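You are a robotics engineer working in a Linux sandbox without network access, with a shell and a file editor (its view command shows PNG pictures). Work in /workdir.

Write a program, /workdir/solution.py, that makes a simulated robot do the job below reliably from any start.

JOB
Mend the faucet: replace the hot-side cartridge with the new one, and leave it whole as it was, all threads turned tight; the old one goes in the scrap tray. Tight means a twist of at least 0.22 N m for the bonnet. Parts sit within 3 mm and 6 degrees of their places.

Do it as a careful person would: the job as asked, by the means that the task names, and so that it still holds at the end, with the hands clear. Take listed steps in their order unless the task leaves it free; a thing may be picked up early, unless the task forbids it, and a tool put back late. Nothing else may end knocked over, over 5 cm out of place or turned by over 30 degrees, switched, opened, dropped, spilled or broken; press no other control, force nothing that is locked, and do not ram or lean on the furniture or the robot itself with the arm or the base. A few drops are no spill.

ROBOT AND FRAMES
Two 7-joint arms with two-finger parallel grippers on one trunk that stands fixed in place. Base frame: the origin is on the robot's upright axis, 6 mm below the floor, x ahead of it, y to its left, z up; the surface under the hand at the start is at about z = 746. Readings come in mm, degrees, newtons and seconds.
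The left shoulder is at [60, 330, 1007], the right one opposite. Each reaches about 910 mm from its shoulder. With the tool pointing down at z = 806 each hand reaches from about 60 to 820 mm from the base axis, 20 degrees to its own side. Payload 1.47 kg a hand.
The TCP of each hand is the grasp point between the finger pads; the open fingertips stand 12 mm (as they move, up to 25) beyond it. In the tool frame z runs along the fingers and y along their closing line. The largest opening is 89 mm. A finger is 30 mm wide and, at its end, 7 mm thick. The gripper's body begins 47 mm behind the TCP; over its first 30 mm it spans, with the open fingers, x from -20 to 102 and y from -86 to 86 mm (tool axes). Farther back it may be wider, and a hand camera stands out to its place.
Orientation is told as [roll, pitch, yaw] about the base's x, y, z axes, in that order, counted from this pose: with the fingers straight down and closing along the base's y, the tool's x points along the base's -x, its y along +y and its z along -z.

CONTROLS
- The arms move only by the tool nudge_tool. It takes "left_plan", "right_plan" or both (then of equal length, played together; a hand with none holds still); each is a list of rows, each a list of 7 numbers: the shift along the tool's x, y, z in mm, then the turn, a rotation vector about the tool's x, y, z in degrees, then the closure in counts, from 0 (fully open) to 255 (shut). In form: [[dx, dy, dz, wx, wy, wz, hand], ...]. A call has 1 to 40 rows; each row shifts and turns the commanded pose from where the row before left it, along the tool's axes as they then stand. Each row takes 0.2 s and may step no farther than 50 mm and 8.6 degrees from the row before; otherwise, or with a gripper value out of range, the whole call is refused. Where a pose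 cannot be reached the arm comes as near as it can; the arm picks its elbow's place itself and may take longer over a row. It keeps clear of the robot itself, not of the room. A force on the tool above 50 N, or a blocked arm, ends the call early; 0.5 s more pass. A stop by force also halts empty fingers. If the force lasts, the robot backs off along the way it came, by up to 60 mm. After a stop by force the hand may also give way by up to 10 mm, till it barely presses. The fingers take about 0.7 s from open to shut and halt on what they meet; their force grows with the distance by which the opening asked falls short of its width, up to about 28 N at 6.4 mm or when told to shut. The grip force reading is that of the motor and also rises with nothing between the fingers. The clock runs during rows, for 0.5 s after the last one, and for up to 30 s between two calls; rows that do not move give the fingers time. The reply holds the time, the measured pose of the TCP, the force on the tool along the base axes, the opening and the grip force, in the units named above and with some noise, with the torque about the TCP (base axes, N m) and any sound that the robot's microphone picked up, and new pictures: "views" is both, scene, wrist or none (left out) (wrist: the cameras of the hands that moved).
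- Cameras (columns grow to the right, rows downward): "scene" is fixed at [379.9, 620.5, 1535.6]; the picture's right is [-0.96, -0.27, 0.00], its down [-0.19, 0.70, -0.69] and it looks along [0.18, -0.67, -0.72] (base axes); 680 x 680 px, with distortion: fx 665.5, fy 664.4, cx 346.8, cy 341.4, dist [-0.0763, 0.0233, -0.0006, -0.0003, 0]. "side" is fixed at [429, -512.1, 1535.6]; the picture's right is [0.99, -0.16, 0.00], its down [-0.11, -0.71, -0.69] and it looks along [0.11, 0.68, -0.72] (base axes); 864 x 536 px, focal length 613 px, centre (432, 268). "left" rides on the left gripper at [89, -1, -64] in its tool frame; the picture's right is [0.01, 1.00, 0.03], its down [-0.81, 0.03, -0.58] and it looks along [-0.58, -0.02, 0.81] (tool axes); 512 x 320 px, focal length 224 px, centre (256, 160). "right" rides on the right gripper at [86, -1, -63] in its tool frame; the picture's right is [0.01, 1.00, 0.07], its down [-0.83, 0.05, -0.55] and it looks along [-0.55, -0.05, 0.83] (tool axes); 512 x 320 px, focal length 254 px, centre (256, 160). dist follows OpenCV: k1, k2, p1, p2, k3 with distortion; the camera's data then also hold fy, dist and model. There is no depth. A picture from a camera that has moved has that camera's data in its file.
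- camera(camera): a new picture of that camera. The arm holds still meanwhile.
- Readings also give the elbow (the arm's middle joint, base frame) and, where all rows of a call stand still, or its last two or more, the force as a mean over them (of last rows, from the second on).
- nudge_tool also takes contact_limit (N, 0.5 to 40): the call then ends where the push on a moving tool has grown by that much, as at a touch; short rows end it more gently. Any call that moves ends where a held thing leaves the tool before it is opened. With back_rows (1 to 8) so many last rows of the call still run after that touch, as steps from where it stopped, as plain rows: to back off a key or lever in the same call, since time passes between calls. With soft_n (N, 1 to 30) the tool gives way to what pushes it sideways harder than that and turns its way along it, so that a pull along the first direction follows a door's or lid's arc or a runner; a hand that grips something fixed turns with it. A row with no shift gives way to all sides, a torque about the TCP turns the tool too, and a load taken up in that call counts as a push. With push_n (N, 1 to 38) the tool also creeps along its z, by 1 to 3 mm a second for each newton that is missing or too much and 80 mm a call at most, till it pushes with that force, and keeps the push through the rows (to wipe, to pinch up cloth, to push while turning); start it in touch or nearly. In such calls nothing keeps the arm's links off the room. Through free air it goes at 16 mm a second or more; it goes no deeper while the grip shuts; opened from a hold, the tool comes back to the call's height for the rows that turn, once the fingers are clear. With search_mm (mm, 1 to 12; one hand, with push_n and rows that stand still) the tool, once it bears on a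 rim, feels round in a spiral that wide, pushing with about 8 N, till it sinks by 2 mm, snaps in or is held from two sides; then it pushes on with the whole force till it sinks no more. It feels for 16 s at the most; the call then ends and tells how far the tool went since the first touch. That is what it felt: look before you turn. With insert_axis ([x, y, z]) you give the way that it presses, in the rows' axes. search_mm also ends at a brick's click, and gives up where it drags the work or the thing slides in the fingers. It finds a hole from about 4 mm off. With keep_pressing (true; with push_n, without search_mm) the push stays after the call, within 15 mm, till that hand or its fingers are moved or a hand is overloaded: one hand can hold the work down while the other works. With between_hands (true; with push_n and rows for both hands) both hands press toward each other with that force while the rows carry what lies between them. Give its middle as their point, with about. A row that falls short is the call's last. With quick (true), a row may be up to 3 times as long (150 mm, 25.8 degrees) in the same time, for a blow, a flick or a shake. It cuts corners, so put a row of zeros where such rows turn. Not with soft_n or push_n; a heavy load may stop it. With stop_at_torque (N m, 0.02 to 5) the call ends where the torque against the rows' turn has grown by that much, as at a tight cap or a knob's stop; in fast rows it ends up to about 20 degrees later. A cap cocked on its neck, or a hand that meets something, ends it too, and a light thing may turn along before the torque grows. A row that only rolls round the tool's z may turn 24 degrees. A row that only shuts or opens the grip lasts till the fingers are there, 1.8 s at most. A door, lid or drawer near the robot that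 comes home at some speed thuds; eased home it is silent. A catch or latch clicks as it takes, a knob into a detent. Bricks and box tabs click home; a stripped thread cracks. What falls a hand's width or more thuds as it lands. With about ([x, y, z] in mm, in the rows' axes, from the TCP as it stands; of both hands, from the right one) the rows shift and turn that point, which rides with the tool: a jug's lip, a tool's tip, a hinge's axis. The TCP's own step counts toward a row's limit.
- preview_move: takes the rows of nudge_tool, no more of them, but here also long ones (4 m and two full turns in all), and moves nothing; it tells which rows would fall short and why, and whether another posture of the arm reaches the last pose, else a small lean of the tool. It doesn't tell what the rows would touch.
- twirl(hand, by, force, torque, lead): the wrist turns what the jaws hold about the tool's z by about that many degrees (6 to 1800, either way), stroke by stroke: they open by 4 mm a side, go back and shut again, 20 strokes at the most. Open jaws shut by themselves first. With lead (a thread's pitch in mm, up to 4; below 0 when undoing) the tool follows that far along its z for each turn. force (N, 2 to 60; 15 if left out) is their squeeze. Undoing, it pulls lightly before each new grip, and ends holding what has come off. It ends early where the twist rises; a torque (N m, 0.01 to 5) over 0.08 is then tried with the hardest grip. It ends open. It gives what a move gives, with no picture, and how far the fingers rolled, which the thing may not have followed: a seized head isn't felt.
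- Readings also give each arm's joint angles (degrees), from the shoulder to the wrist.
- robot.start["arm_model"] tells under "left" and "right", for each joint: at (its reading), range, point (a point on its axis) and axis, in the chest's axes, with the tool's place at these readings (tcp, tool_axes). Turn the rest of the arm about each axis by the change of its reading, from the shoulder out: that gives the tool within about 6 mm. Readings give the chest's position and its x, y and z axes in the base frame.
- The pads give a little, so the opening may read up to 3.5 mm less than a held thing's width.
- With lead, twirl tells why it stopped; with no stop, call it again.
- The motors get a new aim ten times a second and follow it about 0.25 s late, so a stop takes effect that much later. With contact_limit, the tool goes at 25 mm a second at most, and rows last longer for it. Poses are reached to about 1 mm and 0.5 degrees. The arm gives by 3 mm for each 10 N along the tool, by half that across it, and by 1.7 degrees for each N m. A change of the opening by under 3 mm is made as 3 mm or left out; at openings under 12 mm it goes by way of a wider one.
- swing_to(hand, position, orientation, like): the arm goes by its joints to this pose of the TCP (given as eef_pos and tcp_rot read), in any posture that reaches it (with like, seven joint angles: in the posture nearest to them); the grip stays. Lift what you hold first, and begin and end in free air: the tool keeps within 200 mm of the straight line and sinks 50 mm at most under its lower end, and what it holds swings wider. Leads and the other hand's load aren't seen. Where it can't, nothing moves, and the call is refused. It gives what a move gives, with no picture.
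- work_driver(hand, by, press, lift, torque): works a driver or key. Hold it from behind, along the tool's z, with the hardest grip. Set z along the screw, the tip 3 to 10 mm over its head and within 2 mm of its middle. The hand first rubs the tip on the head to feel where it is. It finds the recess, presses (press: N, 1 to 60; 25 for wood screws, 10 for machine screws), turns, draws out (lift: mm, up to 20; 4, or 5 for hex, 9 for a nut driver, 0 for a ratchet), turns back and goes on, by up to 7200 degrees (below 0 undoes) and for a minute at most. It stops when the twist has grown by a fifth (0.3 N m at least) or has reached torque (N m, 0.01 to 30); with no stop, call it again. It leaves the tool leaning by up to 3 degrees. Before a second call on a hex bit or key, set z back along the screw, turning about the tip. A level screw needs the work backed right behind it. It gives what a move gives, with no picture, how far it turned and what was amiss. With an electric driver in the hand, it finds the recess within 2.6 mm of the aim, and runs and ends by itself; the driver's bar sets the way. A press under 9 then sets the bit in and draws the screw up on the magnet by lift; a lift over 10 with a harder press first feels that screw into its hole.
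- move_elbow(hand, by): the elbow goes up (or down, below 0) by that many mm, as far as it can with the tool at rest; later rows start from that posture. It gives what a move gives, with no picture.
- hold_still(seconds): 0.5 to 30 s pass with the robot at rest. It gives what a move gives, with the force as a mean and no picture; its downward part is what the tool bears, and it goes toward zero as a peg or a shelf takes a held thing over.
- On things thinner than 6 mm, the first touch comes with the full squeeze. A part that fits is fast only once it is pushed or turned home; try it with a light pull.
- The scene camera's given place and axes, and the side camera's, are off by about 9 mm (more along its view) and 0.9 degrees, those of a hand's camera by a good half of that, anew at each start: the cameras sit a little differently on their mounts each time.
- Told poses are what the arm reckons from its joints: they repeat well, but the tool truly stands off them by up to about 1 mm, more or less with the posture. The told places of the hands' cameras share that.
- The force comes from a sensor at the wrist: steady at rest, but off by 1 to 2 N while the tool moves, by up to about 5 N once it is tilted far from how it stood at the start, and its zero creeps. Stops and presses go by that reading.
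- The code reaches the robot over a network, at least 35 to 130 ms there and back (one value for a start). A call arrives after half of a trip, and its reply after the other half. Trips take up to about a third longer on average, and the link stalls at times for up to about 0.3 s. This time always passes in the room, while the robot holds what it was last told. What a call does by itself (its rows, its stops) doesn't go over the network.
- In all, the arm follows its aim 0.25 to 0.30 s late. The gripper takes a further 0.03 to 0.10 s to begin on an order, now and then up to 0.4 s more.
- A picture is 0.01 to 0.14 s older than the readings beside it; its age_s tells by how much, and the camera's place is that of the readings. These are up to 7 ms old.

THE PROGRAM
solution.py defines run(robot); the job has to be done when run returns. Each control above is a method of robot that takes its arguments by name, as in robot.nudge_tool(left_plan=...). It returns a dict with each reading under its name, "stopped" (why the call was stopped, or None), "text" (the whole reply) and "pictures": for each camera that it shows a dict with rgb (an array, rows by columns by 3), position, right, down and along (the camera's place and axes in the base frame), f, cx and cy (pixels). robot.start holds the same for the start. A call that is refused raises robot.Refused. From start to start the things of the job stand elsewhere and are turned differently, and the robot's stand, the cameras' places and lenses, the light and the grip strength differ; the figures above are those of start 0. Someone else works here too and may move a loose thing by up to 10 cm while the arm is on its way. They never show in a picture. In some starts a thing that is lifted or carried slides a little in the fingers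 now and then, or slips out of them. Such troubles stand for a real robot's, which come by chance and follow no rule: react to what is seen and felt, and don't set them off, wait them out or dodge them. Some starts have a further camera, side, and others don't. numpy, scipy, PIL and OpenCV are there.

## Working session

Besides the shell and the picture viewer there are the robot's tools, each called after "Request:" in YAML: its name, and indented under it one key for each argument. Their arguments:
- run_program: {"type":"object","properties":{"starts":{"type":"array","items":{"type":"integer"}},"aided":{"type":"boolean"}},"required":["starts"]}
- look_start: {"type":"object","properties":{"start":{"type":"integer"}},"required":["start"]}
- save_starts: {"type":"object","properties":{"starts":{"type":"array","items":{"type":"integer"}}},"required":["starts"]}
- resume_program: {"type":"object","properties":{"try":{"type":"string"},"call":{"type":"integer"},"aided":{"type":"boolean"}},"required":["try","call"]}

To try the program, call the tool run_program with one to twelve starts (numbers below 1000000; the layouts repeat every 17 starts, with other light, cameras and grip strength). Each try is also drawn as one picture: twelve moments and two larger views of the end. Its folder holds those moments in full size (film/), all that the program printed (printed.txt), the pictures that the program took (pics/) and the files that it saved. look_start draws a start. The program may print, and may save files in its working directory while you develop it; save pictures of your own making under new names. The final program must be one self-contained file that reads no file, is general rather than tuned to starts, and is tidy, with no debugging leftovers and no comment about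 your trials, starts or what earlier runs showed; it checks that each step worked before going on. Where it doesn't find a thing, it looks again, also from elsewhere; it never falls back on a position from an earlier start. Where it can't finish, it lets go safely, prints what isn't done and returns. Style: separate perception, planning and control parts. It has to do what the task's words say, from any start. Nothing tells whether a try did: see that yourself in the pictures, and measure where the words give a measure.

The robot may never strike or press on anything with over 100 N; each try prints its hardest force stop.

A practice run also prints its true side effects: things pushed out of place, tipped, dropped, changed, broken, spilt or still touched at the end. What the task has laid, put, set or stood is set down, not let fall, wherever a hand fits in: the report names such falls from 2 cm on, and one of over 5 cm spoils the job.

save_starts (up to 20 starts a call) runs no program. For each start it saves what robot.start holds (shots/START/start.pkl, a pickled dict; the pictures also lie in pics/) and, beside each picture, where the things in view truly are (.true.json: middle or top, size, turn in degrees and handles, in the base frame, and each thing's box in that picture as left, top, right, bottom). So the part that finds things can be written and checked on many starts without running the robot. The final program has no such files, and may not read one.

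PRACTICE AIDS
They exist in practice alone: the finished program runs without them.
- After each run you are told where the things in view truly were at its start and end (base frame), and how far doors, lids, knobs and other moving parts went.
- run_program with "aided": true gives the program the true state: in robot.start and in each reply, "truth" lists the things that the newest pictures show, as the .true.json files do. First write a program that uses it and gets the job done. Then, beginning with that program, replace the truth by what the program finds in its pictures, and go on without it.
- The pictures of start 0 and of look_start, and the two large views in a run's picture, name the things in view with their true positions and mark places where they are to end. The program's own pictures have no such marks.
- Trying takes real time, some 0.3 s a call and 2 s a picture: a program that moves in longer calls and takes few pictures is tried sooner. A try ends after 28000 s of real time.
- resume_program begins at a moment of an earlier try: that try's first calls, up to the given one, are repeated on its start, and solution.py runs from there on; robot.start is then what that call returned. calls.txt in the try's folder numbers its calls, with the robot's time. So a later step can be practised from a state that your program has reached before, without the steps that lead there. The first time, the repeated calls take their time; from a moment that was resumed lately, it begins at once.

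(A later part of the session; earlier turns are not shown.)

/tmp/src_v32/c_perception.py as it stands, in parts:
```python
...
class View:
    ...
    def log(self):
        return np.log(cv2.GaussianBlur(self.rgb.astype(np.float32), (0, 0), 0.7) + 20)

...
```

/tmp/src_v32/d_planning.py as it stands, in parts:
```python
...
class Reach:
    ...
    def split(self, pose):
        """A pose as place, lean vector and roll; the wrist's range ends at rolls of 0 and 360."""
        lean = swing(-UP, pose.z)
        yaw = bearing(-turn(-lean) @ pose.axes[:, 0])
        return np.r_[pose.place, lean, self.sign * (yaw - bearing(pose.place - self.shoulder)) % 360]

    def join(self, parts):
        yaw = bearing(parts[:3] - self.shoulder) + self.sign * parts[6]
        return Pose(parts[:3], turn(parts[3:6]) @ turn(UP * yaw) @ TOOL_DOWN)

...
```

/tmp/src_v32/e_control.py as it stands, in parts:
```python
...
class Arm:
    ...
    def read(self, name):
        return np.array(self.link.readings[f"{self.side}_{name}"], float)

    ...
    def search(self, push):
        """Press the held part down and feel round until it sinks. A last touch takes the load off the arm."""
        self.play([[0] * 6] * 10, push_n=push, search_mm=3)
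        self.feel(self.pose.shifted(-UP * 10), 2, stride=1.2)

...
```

```bash
cd /workdir && cat > /tmp/t.py <<'EOF'
import re,glob
for d in sorted(glob.glob('runs/039*/log.txt')+glob.glob('runs/042*/log.txt')+glob.glob('runs/055*/log.txt')):
    L=open(d).read().split('\n'); t=None; out=[]
    zs=[int(m.group(1)) for l in L if (m:=re.search(r"'bonne', \[\d+, -?\d+, (\d+)",l))]
    if not zs: continue
    for i,l in enumerate(L):
        if (m:=re.search(r"'bonne', \[\d+, -?\d+, (\d+)",l)): t=int(m.group(1))
        if 'unscrew>twirl' in l: tw=l
        if 'fit_in_hand' in l and any('unscrew>twirl' in x for x in L[i-4:i]):
            v=re.findall(r'\[([^\]]*)\]',l); z=float(v[0].split()[2]); dz=float(v[1].split()[2])
            out.append(f"{'OFF' if 'come off' in tw else 'open'} T{t-zs[-1]} arm{z-dz-zs[-1]:.1f} vis{z-zs[-1]:.1f}")
    print(d[5:-8][-4:],' | '.join(out))
EOF
python /tmp/t.py
```

```text
1004 open T6 arm5.6 vis9.1
1005 open T6 arm6.8 vis6.5 | open T7 arm8.2 vis7.6 | open T7 arm10.9 vis7.2 | open T7 arm8.2 vis7.7 | open T7 arm10.0 vis7.3 | OFF T13 arm12.8 vis12.7
1006 open T6 arm4.7 vis5.1 | OFF T7 arm10.3 vis6.9
1008 open T5 arm6.8 vis6.3 | open T7 arm9.3 vis7.1
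1009 open T5 arm5.8 vis6.1 | OFF T10 arm11.2 vis11.4
1010 open T5 arm4.8 vis4.5 | OFF T10 arm11.3 vis10.6
1011 open T5 arm6.1 vis3.8 | OFF T10 arm10.8 vis10.5
1012 open T5 arm5.2 vis5.4 | OFF T11 arm11.7 vis12.1
1013 
1014 open T5 arm7.0 vis-1.8 | OFF T11 arm3.9 vis-5.1
1015 OFF T10 arm7.6 vis10.4
1016 open T5 arm6.3 vis3.7
1017 open T4 arm6.7 vis6.5 | OFF T10 arm13.3 vis10.6
1018 OFF T11 arm12.2 vis12.2
1019 open T7 arm5.7 vis9.2
1020 OFF T11 arm10.3 vis12.8
1021 open T6 arm7.0 vis6.5
1022 open T6 arm5.4 vis5.4 | OFF T12 arm11.8 vis11.5 | open T7 arm16.0 vis7.0 | open T7 arm13.6 vis6.9 | open T7 arm14.0 vis4.9 | OFF T13 arm11.3 vis12.2
1023 open T5 arm5.5 vis5.1 | OFF T12 arm14.1 vis11.7
1024 open T5 arm5.4 vis5.0 | OFF T12 arm13.2 vis10.7
1013 open T5 arm4.8 vis5.0
1022 open T6 arm6.5 vis6.3 | OFF T12 arm12.3 vis11.8
1025 open T6 arm8.2 vis-3.8 | OFF T12 arm3.7 vis-2.8
1026 OFF T9 arm8.8 vis9.1
1027 open T5 arm4.6 vis4.8 | OFF T11 arm11.8 vis11.8
1028 OFF T10 arm9.6 vis12.9
1029 open T6 arm7.0 vis4.7 | OFF T11 arm10.3 vis10.8
1030 OFF T11 arm10.0 vis12.7
1031 open T5 arm6.6 vis6.1 | OFF T11 arm14.7 vis11.5
1032 OFF T11 arm10.7 vis11.2
1033 open T5 arm3.5 vis4.2 | OFF T10 arm9.8 vis9.8
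1034 open T5 arm6.7 vis-2.1 | OFF T11 arm4.4 vis-4.4
```

```bash
cd /workdir && wc -l src/* && grep -n "def unscrew" -A75 src/f_job.py
```

```text
  114 src/a_geometry.py
  320 src/b_models.py
  421 src/c_perception.py
  303 src/d_planning.py
  182 src/e_control.py
  546 src/f_job.py
 1886 total
325:    def unscrew(self, arm, hold):
326-        """Turn the bonnet up its thread until it follows a pull."""
327-        part = hold.part
328-        for by in (1080, 720, 720):
329-            ending = arm.twirl(-by, LOOSENING_TORQUE)
330-            part.pose = fit_in_hand(arm.view(), part.shape, arm.pose @ hold.pose).pose
331-            if "come off" in ending:
332-                return
333-            around = hold.tool_at(part.pose)
334-            arm.slide(around)
335-            arm.grip(hold)
336-            if not arm.feel(around.shifted(UP * 24), 14, stride=1.2):
337-                part.pose = arm.pose @ hold.pose
338-                return
339-            arm.release()
340-            arm.slide(around)
341-        raise Trouble("the bonnet does not come off")
342-
343-    def pick(self, arm, hold):
344-        part = hold.part
345-        self.reach_for(arm, hold)
346-        if part is self.bonnet and part.mounted:
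347-            self.unscrew(arm, hold)
348-        arm.grip(hold)
349-        gripped = refine(part.shape, part.pose, [arm.view()], NO_BALLS, [1, 1, 0.01, 0.01, 0.01, 2]).pose
350-        hold.pose = arm.pose.inverse() @ gripped
351-        arm.slide(hover(self.faucet, hold, gripped), 40 if part.mounted else 12)
352-        part.mounted = False
353-
354-    def bring_over(self, arm, goal):
355-        """Carry the held part to just above a pose, and see how it sits in the fingers by now."""
356-        hold = arm.hold
357-        self.place.travel(arm, hover(self.faucet, hold, goal))
358-        view = arm.view()
359-        hold.pose = arm.pose.inverse() @ fit_in_hand(view, hold.part.shape, arm.pose @ hold.pose).pose
360-        return view
361-
362-    def set_down(self, arm, goal):
363-        """Lower the held part until it touches, and let go. Look for it if it may not stand as planned."""
364-        part, pose = arm.hold.part, arm.hold.tool_at(goal)
365-        arm.feel(pose.shifted(UP * 14), 4)
366-        if not arm.feel(pose.shifted(-UP * 30), 3.5, stride=1.5):
367-            self.place.bare = self.place.bare[apart(self.place.bare, goal.place) > 60]
368-            raise Trouble(f"the {part.name} finds no footing")
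369-        is_doubtful = arm.hold.rough or goal.tilt > 10 or abs(arm.pose.place - pose.place)[2] > 8
370-        self.let_go(arm, goal)
371-        if is_doubtful:
372-            self.place.trace(part)
373-
374-    def let_go(self, arm, goal):
375-        hold = arm.hold
376-        left = arm.pose @ hold.pose
377-        righted = turn(swing(left.z, UP)) if goal.tilt < 10 else np.eye(3)
378-        hold.part.pose = Pose(at_height(left.place, goal.place[2]), righted @ left.axes)
379-        arm.release()
380-        arm.slide(hover(self.faucet, hold, left))
381-
382-    def parkings(self, part):
383-        """Choices of goals on the open bench: from upright to ever more tilted, and last as it lay."""
384-        faucet, room = self.faucet, self.place.room(part)
385-        near = faucet.hot + 80 * unit(faucet.hot - faucet.cold) - 160 * faucet.frame.axes[:, 0]
386-        spots = free_spots(room, self.place.bare, near)
387-        return [*(partial(placings, spots, tilt) for tilt in (0, 15)),
388-                *(partial(layings, room, self.arms[0].reach, spots, tilt) for tilt in (86, 100)),
389-                *(partial(placings, spots, tilt) for tilt in (135,) if part.pose.tilt > 160),
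390-                partial(shiftings, spots)]
391-
392-    def put_aside(self, arm):
393-        """Leave the held part on the open bench, if need be with the fingertips landing just before it."""
394-        hold, part = arm.hold, arm.hold.part
395-        for goals, rise in product(self.parkings(part), (0 * UP, 6 * UP)):
396-            _, goal = best_goal(self.place.room(part), arm.reach, hold, [goal.shifted(rise) for goal in goals(hold)])
397-            if goal:
398-                self.bring_over(arm, goal)
399-                return self.set_down(arm, goal.shifted(-rise))
400-        raise Trouble(f"there is no room for the {part.name}")
```

```bash
cd /workdir && grep -n "    def find(" -B2 -A70 src/f_job.py; grep -n "def find_resting" -A75 src/c_perception.py; cat dev/harness.py
```

```text
152-            yield self.look(self.faucet.frame.apply([x, y, 0]), 320, thing)
153-
154:    def find(self, thing):
155-        """Search for a loose thing, and make sure of it from near by."""
156-        last_seen = thing.middle if thing.pose else None
157-        thing.pose = None
158-        room = self.room()
159-        taken = [other.middle for other in self.things if other.pose and other.pinches and thing.pinches]
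160-
161-        def open_bench(points):
162-            wanted = (self.leaflet.local(points)[..., 0] < 0) & (apart(points, self.faucet.frame.place) < 620)
163-            return wanted & np.all([apart(points, spot) > 22 for spot in taken], axis=0)
164-
165-        def is_near(spot, points):
166-            return apart(points, spot) < 35
167-
168-        distance = 130 + np.ptp(thing.shape.points, axis=0).max()
169-        roughs = (rough for views in self.outlooks(thing, last_seen)
170-                  for rough in find_resting(thing, views, room, open_bench) if rough.score > 0.7 * thing.sure)
171-        best = Match(thing.shape, None)
172-        for rough in roughs:
173-            close = self.look(rough.middle, distance, thing)
174-            best = best_of([best] + find_resting(thing, close, room, partial(is_near, rough.middle), near=True))
175-            if best.score > 1.15 * thing.sure:
176-                break
177-        if best.score < 0.85 * thing.sure:
178-            raise Trouble(f"the {thing.name} is nowhere to be seen")
179-        thing.shape, thing.pose = best.shape, best.pose
180-
181-    def confirm(self, thing, views):
182-        """Whether some views show a thing about where it is thought to be; if so, note just where."""
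183-        match = polish(thing, thing.pose, views, self.room(thing).balls)
184-        confirmed = match.score > 0.85 * thing.sure and apart(match.middle, thing.middle) < 12
185-        if confirmed:
186-            thing.shape, thing.pose = match.shape, match.pose
187-        return confirmed
188-
189-    def inspect_seat(self, part, rises):
190-        """The best match for a part on the faucet's axis, from a new look."""
191-        views = self.look(part.seat.apply(UP * part.shape.height), 150, part)
192-        return fit_on_axis(part, views, self.room(part), rises)
193-
194-    def is_on_axis(self, part):
195-        """Whether a part is on the faucet's axis; note how. A cartridge hardly shows there, so it is felt for."""
196-        part.pose = part.seat
197-        if part.slides_out:
198-            top = part.seat.apply(UP * part.shape.height)
199-            rise = self.feel_top(self.arms_near(top)[0], top, leeway=40)
200-            part.pose = part.seat.shifted(UP * max(rise, 0))
201-            return np.isfinite(rise)
202-        match = self.inspect_seat(part, range(0, 25, 3))
203-        part.pose = match.pose
204-        return match.score > part.sure
205-
206-    def trace(self, part):
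207-        """Find a part that has left the fingers: it may have stayed on the faucet, or struck other things."""
208-        part.mounted = apart(part.middle, self.faucet.hot) < 30 and self.is_on_axis(part)
209-        if not part.mounted:
210-            self.find(part)
211-            for other in self.neighbours(part):
212-                if not self.confirm(other, self.look(other.middle, 220, other)):
213-                    self.find(other)
214-
215-    def neighbours(self, part):
216-        """The loose things close to a part, nearest first."""
217-        gaps = {other: apart(other.balls[:, :3], part.middle).min() for other in self.things
218-                if other is not part and other.pose and not other.mounted}
219-        return [other for other in sorted(gaps, key=gaps.get) if gaps[other] < 70]
220-
221-
222-class Repair:
223-    """The steps of the repair. Each checks its outcome, and can be tried again after a mishap."""
224-
357:def find_resting(thing, views, room, wanted, near=False):
358-    """Matches for a loose thing where it is wanted, fitted to all the views, best first.
359-
360-    Views from near by are also scanned at half their size.
361-    """
362-    scanned = views + [view.halved for view in views if near]
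363-    rough = [match for view in scanned for z in room.levels for match in
364-             scan(view, thing, z, lambda points: wanted(points) & (room.floor(points) == z), room.balls)]
365-    fits = [fit_resting(thing.shape, match.pose, views, room.balls) for match in distinct(rough, 30, alike=8)]
366-    fits = [polish(thing, fit.pose, views, room.balls) for fit in distinct(fits, 2 if near else 5)]
367-    for fit in fits:
368-        fit.score -= np.clip(1.5 * thing.tint * (BRASS_THRESHOLD - brassiness(views, fit, room.balls)), 0, 0.3)
369-    return distinct(fits, 3)
370-
371-
372-def fit_on_axis(part, views, room, rises):
373-    """Fit a part on the faucet's axis, about so far above its seat and turned any way."""
374-    guesses = [Pose(part.seat.place + UP * rise, turn(UP * yaw) @ part.seat.axes)
375-               for rise in rises for yaw in range(-(part.shape.period // 2), part.shape.period // 2 + 1, 9)]
376-    return best_of(refine(part.shape, guess, views, room.balls, [0.2, 0.2, 1.5, 0.01, 0.01, 8], (4, 3, 2))
377-                   for guess in guesses)
378-
379-
380-def fit_in_hand(view, shape, expected):
381-    """Where a held part is now; it may have slid down between the fingers."""
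382-    fits = [refine(shape, expected.shifted(-UP * slide), [view], NO_BALLS, [0.15, 0.15, 2, 0.01, 0.01, 0.01], (3, 2))
383-            for slide in range(-3, 20, 3)]
384-    return max(fits, key=lambda fit: fit.score - 0.002 * abs(fit.pose.place - expected.place)[2])
385-
386-
387-# ---- The bench and the leaflet --------------------------------------------------------
388-
389-def bare_spots(views, faucet, radius):
390-    """Points of the bench around which the views show nothing but bare wood."""
391-    cell = 4
392-    x, y = np.mgrid[-420:120:cell, -560:560:cell]
393-    grid = faucet.frame.place + np.dstack([x, y, np.zeros_like(x)])
394-    bare = np.zeros(x.shape, bool)
395-    disc = cv2.getStructuringElement(cv2.MORPH_ELLIPSE, (2 * radius // cell + 1,) * 2)
396-    for view in views:
397-        detail = np.linalg.norm(view.log - cv2.GaussianBlur(view.log, (0, 0), 2.0), axis=2)
398-        plain = (cv2.blur(detail, (3, 3)) < 0.04 + 2 * np.median(detail)) * view.clear
399-        plain = cv2.erode(plain, np.ones((3, 3), np.uint8))
400-        bare |= cv2.erode((sample(plain, view.project(grid)) > 0.5).astype(np.uint8), disc) > 0
401-    return grid[::5, ::5][bare[::5, ::5]]
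402-
403-
404-def find_leaflet(views, faucet):
405-    """The frame of the leaflet's lower edge behind the faucet, x pointing into the leaflet."""
406-    depths, widths = np.arange(55.0, 300, 1.5), np.arange(-460.0, 460, 10)
407-    best, found = 0.0, None
408-    for slant in np.arange(-26, 26.1, 0.5):
409-        frame = faucet.frame @ Pose(np.zeros(3), turn(UP * slant))
410-        grid = frame.apply(np.dstack([*np.meshgrid(depths, widths), np.zeros((len(widths), len(depths)))]))
411-        steps = 0
412-        for view in views:
413-            pixels = view.project(grid)
414-            paler = np.gradient(sample(view.log, pixels)[..., 2], axis=1)
415-            steps = steps + np.tanh(paler / 0.06) * sample(view.clear, pixels)
416-        steps = ndimage.uniform_filter1d(steps, int(LEAFLET_WIDTH / 10), axis=0, mode="constant")
417-        if steps.max() > best:
418-            best, found = steps.max(), Pose(grid.reshape(-1, 3)[steps.argmax()], frame.axes)
419-    return found if best > 0.5 else faucet.frame @ Pose(np.array([120.0, 0, 0]))
420-
421-


# ---- development harness ----
import sys, pickle, time, traceback
np.set_printoptions(suppress=True, precision=1, linewidth=220)
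_REC = []; _T = {}; _N = [0]; _DEPTH=[0]
def _truth(reply):
    ch = []
    for t in reply.get('truth', []) or []:
        n = t['name']
        if n == 'bonnet':
            c = _T.get('cold cross handle')
            if c is None or apart(np.array(t['centre']), np.array(c['centre'])) < 6: continue
        if n in ('bonnet', 'hot cross handle', 'cold cross handle', 'new cartridge', 'hot-side cartridge', 'scrap dish'):
            key = lambda t: ([int(v) for v in t.get('centre', t.get('top'))], int(t.get('yaw', 0)), t.get('tilt'))
            if n not in _T or key(_T[n]) != key(t): ch.append((n[:5], *key(t)))
            _T[n] = t
    if ch: print('      T', *ch)
_call = Link.call
def _logged(self, control, **a):
    r = _call(self, control, **a); _N[0] += 1
    side = a.get('hand') or a.get('camera') or ('left' if 'left_plan' in a else 'right')
    st = [f.name for f in traceback.extract_stack()[:-1] if f.name not in ('play', 'follow', 'w', '<lambda>', 'go')][-3:]
    if control != 'camera':
        extra = [l.replace('hand out of reach, approached as far as the arm can','SHORT')[:130] for l in r['text'].split('\n') if not l.startswith(('left_', 'right_', 'chest', 'time_s')) and 'joints allow' not in l]
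        extra = [('TOUCH' + e[14:18] if 'changed by as much' in e else e) for e in extra]
        o = {k[:6]: (len(v) if k.endswith('plan') else v) for k, v in a.items() if k != 'hand'}
        g = lambda n: np.array(r[f'{side}_{n}'])
        print(f"#{_N[0]} t{r['time_s']:.0f}", '>'.join(st), *[f'{k}={v}' for k, v in o.items()], g('eef_pos'), g('tcp_rot'), 'F', g('force'), 'Mz', g('moment')[2], 'w', g('gripper_width'), 'j%d,%d' % tuple(g('joint angles')[[2,6]]), *extra)
    else: print(f'#{_N[0]} pic', side)
    _truth(r)
    return r
Link.call = _logged
_view = Arm.view
def _v(self):
    v = _view(self); v.n = _N[0]
    _REC.append(dict(n=_N[0], cam=self.side, pic=self.link.readings['pictures'][self.side], pose=(v.tool.place, v.tool.axes), w=v.opening, truth=dict(_T), mount=self.mount and (self.mount.place, self.mount.axes),
                     tag=traceback.extract_stack()[-2].name))
    return v
Arm.view = _v
def _wrap(owner, name, fmt):
    f = owner[name] if isinstance(owner, dict) else getattr(owner, name)
    def w(*a, **k):
        t = time.process_time(); _DEPTH[0] += 1
        try: r = f(*a, **k)
        finally: _DEPTH[0] -= 1
        if not _DEPTH[0]: print('   *', name, fmt(r, *a), '%.1fs' % (time.process_time() - t))
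        return r
    if isinstance(owner, dict): owner[name] = w
    else: setattr(owner, name, w)
_m = lambda m: f'{m.middle} tilt{m.pose.tilt:.0f} yaw{bearing(m.pose.axes[:, 0]):.0f} s{m.score:.2f}'
_G = globals()
_wrap(_G, 'adjust', lambda r, s, *a: f'n={[x[1] for x in s]} {r[0].ravel()} mount {r[1].place} {turn_vector(r[1].axes)} rms {r[2]:.2f}')
_wrap(_G, 'find_caps', lambda r, *a: None if r is None else r.ravel())
_wrap(_G, 'find_leaflet', lambda r, v, F: f'{F.frame.local(r.place)} {bearing(r.axes[:, 0]):.0f} bench {F.bench:.1f} scale {F.scale:.3f}')
_wrap(_G, 'bare_spots', lambda r, *a: len(r))
_wrap(_G, 'find_resting', lambda r, th, vs, R, w, *x: th.name + ' ' + ' | '.join(_m(m) + ' b%.2f' % brassiness(vs, m, R.balls) for m in r))
_wrap(_G, 'refine', lambda r, s, g, *a: f'{_m(r)} d{r.pose.place - g.place}')
_wrap(_G, 'fit_in_hand', lambda r, v, s, g: f'{_m(r)} d{r.pose.place - g.place}')
_wrap(_G, 'plan_carry', lambda r, *a: r and f'held{r[-2].pose.place} lean{r[-2].lean:.0f} goal{r[-1].place} tilt{r[-1].tilt:.0f}')
_wrap(_G, 'plan_rough_carry', lambda r, *a: r and f'held{r[-2].pose.place} w{r[-2].width:.0f} goal{r[-1].place} tilt{r[-1].tilt:.0f}')
_wrap(_G, 'fit_on_axis', lambda r, p, *a: f'{p.name} {_m(r)} d{r.pose.place - p.seat.place}')
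_wrap(Workplace, 'confirm', lambda r, w, t, vs: f'{t.name} {r} {_m(fit_resting(t.shape, t.pose, vs, w.room(t).balls))}')
_steps = Repair.steps
def _named(n, f):
    def w(): print('STEP', n); return f()
    return w
Repair.steps = lambda self: [(n, _named(n, f)) for n, f in _steps(self)]
def _tinit(self, m): Exception.__init__(self, m); print('TROUBLE', m)
Trouble.__init__ = _tinit
_run = run
def run(robot):
    out = sys.stdout; sys.stdout = open('log.txt', 'w', buffering=1); t = time.time()
    _truth(robot.start); _truth(robot.start)
    try: _run(robot)
    except Exception: traceback.print_exc(file=sys.stdout); print(traceback.format_exc()[-300:], file=out)
    print('END real %.0f s cpu %.0f' % (time.time() - t, time.process_time()))
    print(*[l.replace('TROUBLE the','').replace(' out of the fingers','').replace(', and the old cartridge is in the scrap tray','')[:70] for l in open('log.txt').read().split('\n') if l.startswith(('TROUBLE', 'END', 'Stopped', 'The '))], sep=' | ', file=out)
    pickle.dump(_REC, open('rec.pkl', 'wb'))
```

```bash
cd /workdir && sed -n 1,153p src/f_job.py; sed -n 222,324p src/f_job.py
```

```text
# ======================================================================================
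# The job
# ======================================================================================

TIGHTENING_TORQUE = 0.4
LOOSENING_TORQUE = 1.5
PATIENCE = 14


class Workplace:
    """Takes the hands about the bench and keeps track of where things are."""

    def __init__(self, arms):
        self.arms = arms
        self.faucet = self.leaflet = self.bare = None
        self.things, self.overview = [], []

    def room(self, without=None):
        return Room(self.faucet, self.leaflet, [t for t in self.things if t.pose and t is not without])

    def arms_near(self, point):
        return sorted(self.arms, key=lambda arm: apart(arm.reach.shoulder, point))

    def go(self, arm, goal):
        way = [arm.split_pose, arm.reach.split(goal)]
        if self.faucet:
            way = route(self.room(arm.hold and arm.hold.part), arm.reach, *way, arm.opening, arm.hold)
        arm.sweep(way)

    def rest_arms(self, but=None):
        for arm in self.arms:
            if arm is not but and not arm.is_resting:
                self.go(arm, arm.rest_pose)
                arm.unwind()

    def travel(self, arm, goal, opening=None):
        """Take a hand to a pose. Where its opening is to change, it goes with the narrower one."""
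        self.rest_arms(but=None if arm.is_wound_up and not arm.hold else arm)
        if opening is not None and opening < arm.asked:
            arm.set_opening(opening)
        self.go(arm, goal)
        if opening is not None and opening > arm.asked:
            arm.set_opening(opening)

    def views_from(self, arm, poses):
        views = []
        for pose in sorted(poses, key=lambda pose: arm.reach.split(pose)[6] * (180 - arm.split_pose[6])):
            self.travel(arm, pose, FULL_OPENING)
            views.append(arm.view())
        return views

    # ---- The faucet ----

    def spot_faucet(self):
        """Look down on the bench, stretch by stretch, until pictures show both caps."""
        self.rest_arms()
        for x, y in product((650, 480), (60, 290, -170, 175, -55, 520, -400)):
            target = np.array([x, y, BENCH_Z + CAP_HEIGHT])
            arm = self.arms_near(target)[0]
            outward = bearing(target - arm.reach.shoulder)
            poses = [aimed_at(target, 250, 180, 30), aimed_at(target, 280, outward + 35 * arm.reach.sign, 0)]
            views = self.views_from(arm, poses)
            caps = find_caps(views, target[2])
            sightings = [] if caps is None else sightings_in(views, caps)
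            if sightings:
                self.faucet = Faucet(*adjust(sightings, caps, 30)[0])
                self.leaflet = find_leaflet(views, self.faucet)
                return
        raise Trouble("the faucet is nowhere to be seen")

    def sight_caps(self, arm, sides, distance):
        """Views around some caps, if possible until each is sighted thrice, and the sightings."""
        def count(wanted):
            return sum(side == wanted for _, side, _ in sightings)

        caps, room = self.faucet.caps, self.room()
        views = self.views_from(arm, viewpoints(room, arm.reach, caps[sides].mean(axis=0), distance, 4))
        sightings = sightings_in(views, caps, sides)
        for wanted in sides:
            further = (pose for target, other in product((caps[wanted], caps.mean(axis=0)), (180, 135, 215))
                       for pose in viewpoints(room, arm.reach, target, other, 6))
            while count(wanted) < 3 and (pose := next(further, None)):
                views += self.views_from(arm, [pose])
                sightings += sightings_in(views[-1:], caps, sides)
            if count(wanted) < 2:
                raise Trouble("the handles' caps cannot be made out")
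        return views, sightings

    def measure_faucet(self):
        """Place the faucet and the nearer hand's camera: from afar, from near by, and by touch."""
        def place_by(sightings, caps, doubt):
            caps, arm.mount, miss = adjust(sightings, caps, doubt)
            if miss > 0.6:
                raise Trouble("the pictures of the faucet do not agree")
            self.faucet = Faucet(*caps)

        self.spot_faucet()
        arm = self.arms_near(self.faucet.hot)[0]
        self.overview, far = self.sight_caps(arm, [HOT, COLD], 240)
        place_by(far, self.faucet.caps, 30)
        close_views, close = self.sight_caps(arm, [HOT], 135)
        place_by(far + close, self.faucet.caps, 30)
        z = self.faucet.hot[2] + self.feel_top(arm, self.faucet.hot)
        if np.isinf(z):
            raise Trouble("the hot handle is not felt where it was seen")
        place_by(far + close, np.array([at_height(cap, z) for cap in self.faucet.caps]), [30, 30, 0.2] * 2)
        views = [view.correct(arm.mount) for view in self.overview + close_views]
        self.leaflet = find_leaflet(self.overview, self.faucet)
        self.bare = bare_spots(views, self.faucet, 44)
        return close_views

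    def feel_top(self, arm, top, press=False, leeway=24):
        """How much higher than expected the shut fingertips find a top, after pressing it down if asked to.

        It is minus infinity where they find none.
        """
        touching = arm.upright_at(top + UP * fingertip(0))
        self.travel(arm, touching.shifted(UP * leeway), 0)
        is_met = arm.feel(touching.shifted(-UP * 15), 3, stride=1.5)
        if is_met and press:
            arm.push(touching.place)
        rise = (arm.pose.place - touching.place)[2] if is_met else -np.inf
        arm.feel(arm.pose.shifted(UP * 4), 40)
        arm.slide(touching.shifted(UP * leeway))
        return rise

    # ---- Loose things ----

    def calibrate(self, arm):
        """Measure how the second hand's camera sits, once the faucet's place is known."""
        if arm.mount is None:
            sightings = self.sight_caps(arm, [COLD], 230)[1] + self.sight_caps(arm, [COLD], 150)[1]
            arm.mount = adjust(sightings, self.faucet.caps, 0.3)[1]

    def look(self, target, distance, thing):
        """Two views of a thing at a target, by the nearest hand that is ready and can get them."""
        for arm in sorted(self.arms_near(target), key=lambda arm: (arm.mount is None, arm.is_resting)):
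            for farther in (0, 50, 100):
                poses = viewpoints(self.room(thing), arm.reach, target, distance + farther, 2)
                if len(poses) == 2:
                    self.calibrate(arm)
                    return self.views_from(arm, poses)
        return []

    def outlooks(self, thing, last_seen):
        """Sets of views: around where a thing was last seen, then all over the bench."""
        if last_seen is None:
            yield self.overview
        else:
            yield self.look(at_height(last_seen, self.faucet.bench), 320, thing)
        for x, y in ((-120, 0), (50, 0), (-60, 240), (-60, -240), (-300, 150), (-300, -150), (-150, 480), (-150, -480)):
            yield self.look(self.faucet.frame.apply([x, y, 0]), 320, thing)

class Repair:
    """The steps of the repair. Each checks its outcome, and can be tried again after a mishap."""

    def __init__(self, robot):
        self.link = Link(robot)
        self.place = Workplace([Arm(self.link, side) for side in ("left", "right")])
        self.handle = self.bonnet = self.old = self.new = self.tray = None

    @property
    def faucet(self):
        return self.place.faucet

    @property
    def arms(self):
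        """Both arms, first the one that works on the hot side."""
        return self.place.arms_near(self.faucet.hot)

    def steps(self):
        return [("find the faucet", self.find_faucet),
                ("find the new cartridge", lambda: self.place.find(self.new)),
                ("find the scrap tray", lambda: self.place.find(self.tray)),
                ("pull the handle off", lambda: self.take_off(self.handle)),
                ("unscrew the bonnet", lambda: self.take_off(self.bonnet)),
                ("put the old cartridge in the tray", self.scrap),
                ("seat the new cartridge", lambda: self.fit(self.new, self.press_cartridge)),
                ("screw the bonnet tight", lambda: self.fit(self.bonnet, self.tighten_bonnet)),
                ("press the handle on", lambda: self.fit(self.handle, self.press_handle))]

    def attempt(self, step):
        spent = 0
        while True:
            try:
                if spent:
                    self.recover()
                return step()
            except Trouble as trouble:
                spent += trouble.cost
                if spent > PATIENCE:
                    raise

    def recover(self):
        """Draw the hands back, put aside what they hold, and find what has slipped out of them."""
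        for arm in self.arms if self.faucet else ():
            hold = arm.hold
            if hold and not arm.is_holding:
                hold.part.pose = arm.pose @ hold.pose
                arm.release()
            rise = np.clip(self.faucet.hot[2] + 45 - arm.pose.place[2], 0, 90)
            if rise:
                arm.feel(arm.pose.shifted(rise * way_out(self.faucet, arm.pose)), 40)
            if arm.hold:
                hold.part.mounted = False
                self.put_aside(arm)
            elif hold:
                self.place.trace(hold.part)

    def give_up(self):
        """Leave nothing in the hands: what cannot be put aside is set down where it is."""
        with suppress(Trouble):
            self.recover()
        for arm in self.place.arms:
            with suppress(Trouble):
                if arm.hold:
                    above = arm.pose
                    arm.feel(Pose(at_height(above.place, self.faucet.bench), above.axes), 3.5, stride=2)
                    arm.release()
                    arm.slide(above)

    def find_faucet(self):
        views = self.place.measure_faucet()
        scale = self.faucet.scale
        self.handle, self.bonnet, self.tray = handle(scale), bonnet(scale), scrap_tray()
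        self.old, self.new = cartridge("old cartridge", scale, -1), cartridge("new cartridge", scale, 1)
        for part, height in ((self.handle, HANDLE_SEAT), (self.bonnet, BONNET_SEAT), (self.old, CARTRIDGE_SEAT)):
            part.pose = part.seat = Pose(self.faucet.on_axis(height))
            part.mounted = True
        self.new.seat = self.old.seat
        self.handle.seat.axes = fit_on_axis(self.handle, views, self.place.room(), [0]).pose.axes
        self.place.things = [self.handle, self.bonnet, self.old, self.new, self.tray]

    # ---- Taking and leaving ----

    def plan(self, part, choices, planner=plan_carry):
        """The arm, hold and goal for the first choice of goals that can be met, or None."""
        for goals, arm in product(choices, self.arms):
            plan = planner(self.place.room(part), arm.reach, part, goals)
            if plan:
                return arm, *plan
        return None

    def reach_for(self, arm, hold):
        """Bring the open fingers around a part, after a last look at it."""
        part = hold.part
        self.place.calibrate(arm)
        self.place.travel(arm, hover(self.faucet, hold, part.pose), hold.opening)
        if not part.mounted and not self.place.confirm(part, [arm.view()]):
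            expected = part.pose
            self.place.find(part)
            if np.linalg.norm(part.pose.place - expected.place) > 3 or part.pose.z @ expected.z < 0.99:
                raise Mishap(f"the {part.name} does not stay where it was seen")
            self.place.travel(arm, hover(self.faucet, hold, part.pose), hold.opening)
        arm.slide(hold.tool_at(part.pose), 5)
```

```bash
cd /workdir && sed -n 400,546p src/f_job.py; cat src/e_control.py; grep -n "def polish" -A22 src/c_perception.py;  grep -n "def fit_resting" -A22 src/c_perception.py; grep -n "def distinct" -A16 src/c_perception.py
```

```text
        raise Trouble(f"there is no room for the {part.name}")

    def park(self, *parts):
        """Move the first of some parts that a hand can get at to the open bench."""
        for part in parts:
            choices = self.parkings(part)
            plan = self.plan(part, choices) or self.plan(part, choices[-1:], plan_rough_carry)
            if plan:
                arm, hold, _ = plan
                self.pick(arm, hold)
                return self.put_aside(arm)
        raise Trouble(f"no hand can get at the {parts[0].name}")

    def fetch(self, part, choices):
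        """Take a part in a grip that suits one of its goals. If need be, first move it or what is in the way."""
        if part.pose is None:
            self.place.find(part)
        for _ in range(6):
            plan = self.plan(part, choices)
            if plan:
                arm, hold, goal = plan
                self.pick(arm, hold)
                return arm, goal
            self.park(part, *(other for other in self.place.neighbours(part) if other not in (self.old, self.tray)))
        raise Trouble(f"no grip suits the {part.name}")

    # ---- Taking apart ----

    def take_off(self, part):
        if part.mounted:
            self.park(part)

    def is_scrapped(self):
        """Look at the tray, and tell whether the old cartridge is in it."""
        views = self.place.look(self.tray.middle, 250, self.old) if self.tray.pose else []
        for thing in (self.tray, self.old):
            if not (thing.pose and self.place.confirm(thing, views)):
                self.place.find(thing)
        return self.tray.shape.surrounds(self.tray.pose.local(self.old.middle), margin=8)

    def scrap(self):
        if not self.old.mounted and self.is_scrapped():
            return
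        if self.tray.pose is None:
            self.place.find(self.tray)
        middle, *ends = self.tray.pose.apply([(x, 0, TRAY_FLOOR) for x in (0, -22, 22)])
        arm, goal = self.fetch(self.old, [partial(placings, spots, 0) for spots in ([middle], ends)])
        if not self.place.confirm(self.tray, [self.bring_over(arm, goal)]):
            raise Mishap("the tray does not stay where it was seen")
        self.set_down(arm, goal)
        if not self.is_scrapped():
            raise Trouble("the old cartridge is not in the tray")

    # ---- Putting together ----

    def fit(self, part, fasten):
        self.link.heard = ""
        if not part.mounted:
            self.insert(*self.fetch(part, [seatings]))
        if not fasten(self.arms[0]):
            self.place.trace(part)
            self.take_off(part)
            raise Trouble(f"the {part.name} does not sit as it should")

    def insert(self, arm, goal):
        """Lower the held part onto its seat: feel round where it catches, and push where it is tight.

        The handle only has to get onto the stem, as it is pressed home afterwards.
        """
        hold, part = arm.hold, arm.hold.part
        entry = self.faucet.on_axis(SOCKET_TOP if part is self.new else STEM_TOP)
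        end = self.faucet.on_axis(THREAD_START) if part is self.bonnet else goal.place

        def above(point):
            return (arm.pose @ hold.pose).place[2] - point[2]

        def has_entered():
            return above(entry) < -2.5

        for _ in range(3):
            self.bring_over(arm, goal)
            home = hold.tool_at(goal)
            if not arm.feel(hold.tool_at(Pose(entry + UP * 5, goal.axes)), 4):
                arm.feel(home.shifted(-UP * 8), 4, stride=2)
                if not has_entered() or part is self.bonnet and above(end) > 3:
                    arm.search(12)
                if part is self.new and has_entered():
                    arm.push(home.place)
                if above(end) < 3 or part is self.handle and has_entered():
                    part.mounted = True
                    return self.let_go(arm, Pose(end, goal.axes))
            arm.slide(arm.pose.shifted(UP * (hover(self.faucet, hold, goal).place - arm.pose.place)), 40)
        raise Trouble(f"the {part.name} does not go onto its seat")

    def press_cartridge(self, arm):
        """Feel whether the cartridge is home. Pressing on its stem is safe only for the last bit of the way."""
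        top = self.faucet.on_axis(STEM_TOP)
        rise = self.place.feel_top(arm, top)
        if 1 < rise < 5:
            rise = self.place.feel_top(arm, top, press=True)
        return abs(rise) < 1.5

    def tighten_bonnet(self, arm):
        plan = plan_carry(self.place.room(self.bonnet), arm.reach, self.bonnet, seatings)
        if not plan:
            raise Trouble("no hand can get at the bonnet")
        hold = plan[0]
        self.reach_for(arm, hold)
        lowest = hold.tool_at(self.bonnet.seat).place
        for by in (900, 360, 360, 360, 360):
            is_tight = "rose to the torque" in arm.twirl(by, TIGHTENING_TORQUE)
            if is_tight:
                break
            arm.slide(Pose(at_height(lowest, max(lowest[2], arm.pose.place[2])), arm.pose.axes))
        arm.set_opening(hold.opening)
        arm.slide(arm.pose.shifted(UP * 70))
        match = self.place.inspect_seat(self.bonnet, range(0, 10, 2))
        self.bonnet.pose = match.pose
        return is_tight and match.pose.place[2] < self.bonnet.seat.place[2] + 2.2

    def press_handle(self, arm):
        """Press the handle until it snaps home, and see whether it is turned as it was."""
        for _ in range(3):
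            rise = self.place.feel_top(arm, self.faucet.hot, press=True, leeway=32)
            is_home = rise < (1.5 if self.link.has_heard_snap else 0.5)
            if is_home:
                break
        match = self.place.inspect_seat(self.handle, [0])
        askew = np.linalg.norm(turn_vector(match.pose.axes @ self.handle.seat.axes.T))
        return is_home and rise > -1.5 and askew < 4.5


def run(robot):
    repair = Repair(robot)
    steps = repair.steps()
    try:
        while steps:
            repair.attempt(steps[0][1])
            del steps[0]
        print("The faucet is mended, and the old cartridge is in the scrap tray.")
    except Trouble as trouble:
        print(f"Stopped, because {trouble}. Not done: " + "; ".join(name for name, _ in steps) + ".")
        repair.give_up()
    try:
        repair.attempt(repair.place.rest_arms)
    except Trouble as trouble:
        print(f"The hands are not back at rest, because {trouble}.")
# ======================================================================================
# Control
# ======================================================================================

MOST_ROWS = 40
FIRM_PUSH = 37.0
SIDEWAYS_STIFFNESS = 2.5


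class Link:
    """The robot, its latest readings, and the sounds that it has picked up."""

    def __init__(self, robot):
        self.robot, self.readings, self.heard = robot, dict(robot.start), ""

    @property
    def has_heard_snap(self):
        return "snap" in self.heard

    def call(self, control, **arguments):
        try:
            reply = getattr(self.robot, control)(**arguments)
        except self.robot.Refused as refusal:
            raise Trouble(f"the robot refused a call ({refusal})") from refusal
        self.readings.update(reply)
        self.heard += reply.get("text", "").partition("heard:")[2]
        return reply


class Arm:
    """One arm with its gripper and camera."""

    def __init__(self, link, side):
        self.link, self.side, self.reach = link, side, Reach(side)
        self.asked = FULL_OPENING
        self.hold = None
        self.mount = None

    def read(self, name):
        return np.array(self.link.readings[f"{self.side}_{name}"], float)

    @property
    def pose(self):
        axes = Rotation.from_euler("xyz", self.read("tcp_rot"), degrees=True).as_matrix() @ TOOL_DOWN
        return Pose(self.read("eef_pos"), axes)

    @property
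    def split_pose(self):
        """The pose, split, with the roll on the side of its range on which the wrist joint stands."""
        parts = self.reach.split(self.pose)
        parts[6] += 360 * round((self.read("joint angles")[6] + 180 - parts[6]) / 360)
        return parts

    @property
    def opening(self):
        return float(self.read("gripper_width"))

    @property
    def is_holding(self):
        if self.hold and self.hold.rough:
            return self.opening > 3
        return self.hold is not None and abs(self.opening - self.hold.width) < 2 + 0.12 * self.hold.width

    def upright_at(self, place):
        """The pose with the fingers straight down at a place, and the wrist rolled about as it is."""
        return self.reach.join(np.r_[place, 0, 0, 0, np.clip(self.split_pose[6], 40, 320)])

    @property
    def rest_pose(self):
        """A pose beside the trunk, high above the bench."""
        return self.upright_at(self.reach.shoulder + [260, 140 * self.reach.sign, 100])

    @property
    def is_resting(self):
        return np.linalg.norm(self.pose.place - self.rest_pose.place) < 30

    @property
    def is_wound_up(self):
        """Whether the upper arm has turned so far that the shoulder may run into the end of its range."""
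        return abs(self.read("joint angles")[2]) > 60

    def unwind(self):
        """Swing into the posture with the elbow straight up, if there is a way. The hand has to be in free air."""
        with suppress(Trouble):
            self.link.call("swing_to", hand=self.side, position=self.read("eef_pos").tolist(),
                           orientation=self.read("tcp_rot").tolist(),
                           like=[0, 0, 0, 110, 0, 90, float(self.split_pose[6] - 180)])

    def view(self):
        picture = self.link.call("camera", camera=self.side)["pictures"][self.side]
        return View(picture, self.pose, self.opening).correct(self.mount or Pose(np.zeros(3)))

    def play(self, rows, **options):
        """Run rows until they end or are stopped, and give the last reply."""
        closure = int(np.clip(255 * (1 - self.asked / FULL_OPENING), 0, 255))
        rows = [[*map(float, row), closure] for row in rows]
        for first in range(0, len(rows), MOST_ROWS):
            reply = self.link.call("nudge_tool", **{f"{self.side}_plan": rows[first:first + MOST_ROWS]}, **options)
            if self.hold and "left the tool" in (reply["stopped"] or ""):
                self.link.call("hold_still", seconds=1)
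            if self.hold and not self.is_holding:
                raise Mishap(f"the {self.hold.part.name} slipped out of the fingers")
            if reply["stopped"]:
                break
        return reply

    def follow(self, poses, stride, **options):
        """Go through some poses, in rows of at most a stride."""
        here, rows = self.pose, []
        for goal in poses:
            start, spin = here, turn_vector(goal.axes @ here.axes.T)
            count = int(max(np.linalg.norm(goal.place - start.place) / stride, np.linalg.norm(spin) / 8.5)) + 1
            for share in np.arange(1, count + 1) / count:
                there = Pose(start.place + share * (goal.place - start.place), turn(share * spin) @ start.axes)
                step, here = here.inverse() @ there, there
                rows.append([*step.place, *turn_vector(step.axes)])
        return self.play(rows + [[0] * 6], **options)

    def sweep(self, way):
        """Go through free air along a way of split poses."""
        reply = self.follow(map(self.reach.join, stops(way, 36, 7.5)), 45)
        if reply["stopped"] or np.linalg.norm(self.pose.place - way[-1][:3]) > 15:
            raise Trouble(f"the {self.side} arm fell short of its aim")

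    def feel(self, goal, limit=6.0, stride=5.0):
        """Go straight to a pose in one call, and tell whether a push of limit newtons stopped the hand."""
        stride = max(stride, np.linalg.norm(goal.place - self.pose.place) / (MOST_ROWS - 2))
        return bool(self.follow([goal], stride, contact_limit=limit)["stopped"])

    def slide(self, goal, limit=8.0):
        """Go straight to a pose where nothing ought to be in the way. An arm under load needs a second go."""
        for _ in range(3):
            if self.feel(goal, limit):
                break
            if np.linalg.norm(self.pose.place - goal.place) < 3:
                return
        raise Trouble(f"something is in the way of the {self.side} hand")

    def set_opening(self, opening):
        self.asked = opening
        self.play([[0] * 6])

    def grip(self, hold):
        self.set_opening(0 if hold.rough else hold.width - 14)
        self.hold = hold
        if not self.is_holding:
            raise Trouble(f"the fingers missed the {hold.part.name}")

    def release(self):
        hold, self.hold = self.hold, None
        self.set_opening(hold.opening)

    def search(self, push):
        """Press the held part down and feel round until it sinks. A last touch takes the load off the arm."""
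        self.play([[0] * 6] * 10, push_n=push, search_mm=3)
        self.feel(self.pose.shifted(-UP * 10), 2, stride=1.2)

    def shift_aim(self, shift, stride):
        """Move the commanded pose, which under load lies apart from the measured one."""
        count = int(np.linalg.norm(shift) / stride) + 1
        self.play([[*(shift @ self.pose.axes / count), 0, 0, 0]] * count + [[0] * 6])

    def push(self, home):
        """Push firmly and straight down toward a place, wiggle against friction unless it snaps in, and ease off.

        The arm gives sideways under load, so each step steers it back over that place.
        """
        aim, unloaded = self.pose.place, self.read("force")
        while (load := self.read("force") - unloaded)[2] < FIRM_PUSH and aim[2] > home[2] - 50:
            step = at_height(np.clip(home - self.pose.place + load / SIDEWAYS_STIFFNESS, -2, 2), load[2] / 20 - 3.5)
            self.shift_aim(step, 1.5)
            aim = aim + step
        if not self.link.has_heard_snap:
            self.play([[0, 0, 0, 0, 0, twist] for swing_by in (2, -4, 4, -4, 2) for twist in (swing_by, 0)])
        self.shift_aim(self.pose.place - aim, 5)

    def twirl(self, by, torque):
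        """Turn what stands between the fingers along its thread; give the reason for an early end, if any."""
        lead = THREAD_PITCH if by > 0 else -THREAD_PITCH
        return self.link.call("twirl", hand=self.side, by=by, lead=lead, force=28, torque=torque)["stopped"] or ""


350:def polish(thing, guess, views, balls):
351-    """The best fit among several that begin around a guess, and among a thing's sizes."""
352-    steps = np.vstack([np.zeros(3), 4 * level(np.arange(0, 360, 72.0))])
353-    return best_of(fit_resting(shape, guess.shifted(step), views, balls)
354-                   for shape, step in product(thing.sizes or [thing.shape], steps))
355-
356-
357-def find_resting(thing, views, room, wanted, near=False):
358-    """Matches for a loose thing where it is wanted, fitted to all the views, best first.
359-
360-    Views from near by are also scanned at half their size.
361-    """
362-    scanned = views + [view.halved for view in views if near]
363-    rough = [match for view in scanned for z in room.levels for match in
364-             scan(view, thing, z, lambda points: wanted(points) & (room.floor(points) == z), room.balls)]
365-    fits = [fit_resting(thing.shape, match.pose, views, room.balls) for match in distinct(rough, 30, alike=8)]
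366-    fits = [polish(thing, fit.pose, views, room.balls) for fit in distinct(fits, 2 if near else 5)]
367-    for fit in fits:
368-        fit.score -= np.clip(1.5 * thing.tint * (BRASS_THRESHOLD - brassiness(views, fit, room.balls)), 0, 0.3)
369-    return distinct(fits, 3)
370-
371-
372-def fit_on_axis(part, views, room, rises):
339:def fit_resting(shape, guess, views, balls):
340-    """Fit a thing that stands or lies near a guess."""
341-    rocking = 8 if shape.period > 1 and guess.tilt > 10 else 0.01
342-    doubt = [8, 8, 0.2 + rocking / 4, rocking, rocking, 10]
343-    return best_of(refine(shape, guess, views, balls, doubt, spans) for spans in ((3, 3, 2), (7, 5, 4, 3, 2)))
344-
345-
346-def best_of(matches):
347-    return max(matches, key=lambda match: match.score)
348-
349-
350-def polish(thing, guess, views, balls):
351-    """The best fit among several that begin around a guess, and among a thing's sizes."""
352-    steps = np.vstack([np.zeros(3), 4 * level(np.arange(0, 360, 72.0))])
353-    return best_of(fit_resting(shape, guess.shifted(step), views, balls)
354-                   for shape, step in product(thing.sizes or [thing.shape], steps))
355-
356-
357-def find_resting(thing, views, room, wanted, near=False):
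358-    """Matches for a loose thing where it is wanted, fitted to all the views, best first.
359-
360-    Views from near by are also scanned at half their size.
361-    """
271:def distinct(matches, count, alike=1):
272-    """The best matches, with at most so many alike ones at one spot."""
273-    kept = []
274-    for match in sorted(matches, key=lambda m: -m.score):
275-        if len(kept) < count and sum(apart(match.middle, other.middle) < 25 for other in kept) < alike:
276-            kept.append(match)
277-    return kept
278-
279-
280-def edge_offsets(view, shape, pose, balls, span):
281-    """For the visible contour: points, normals, pixels to the nearest edge, its quality; share seen."""
282-    points, pixels, normals = view.contour(shape, pose)
283-    offsets = np.arange(-span, span + 0.1, 0.5)
284-    tensor = sample(view.tensor, pixels[:, None] + normals[:, None] * offsets[:, None])
285-    strength, likeness = view.edge_match(tensor, normals[:, None])
286-    weights = likeness * np.sqrt(strength) * np.exp(-(offsets / span) ** 2)
287-    miss, column = peak_offsets(strength, weights, offsets)
```

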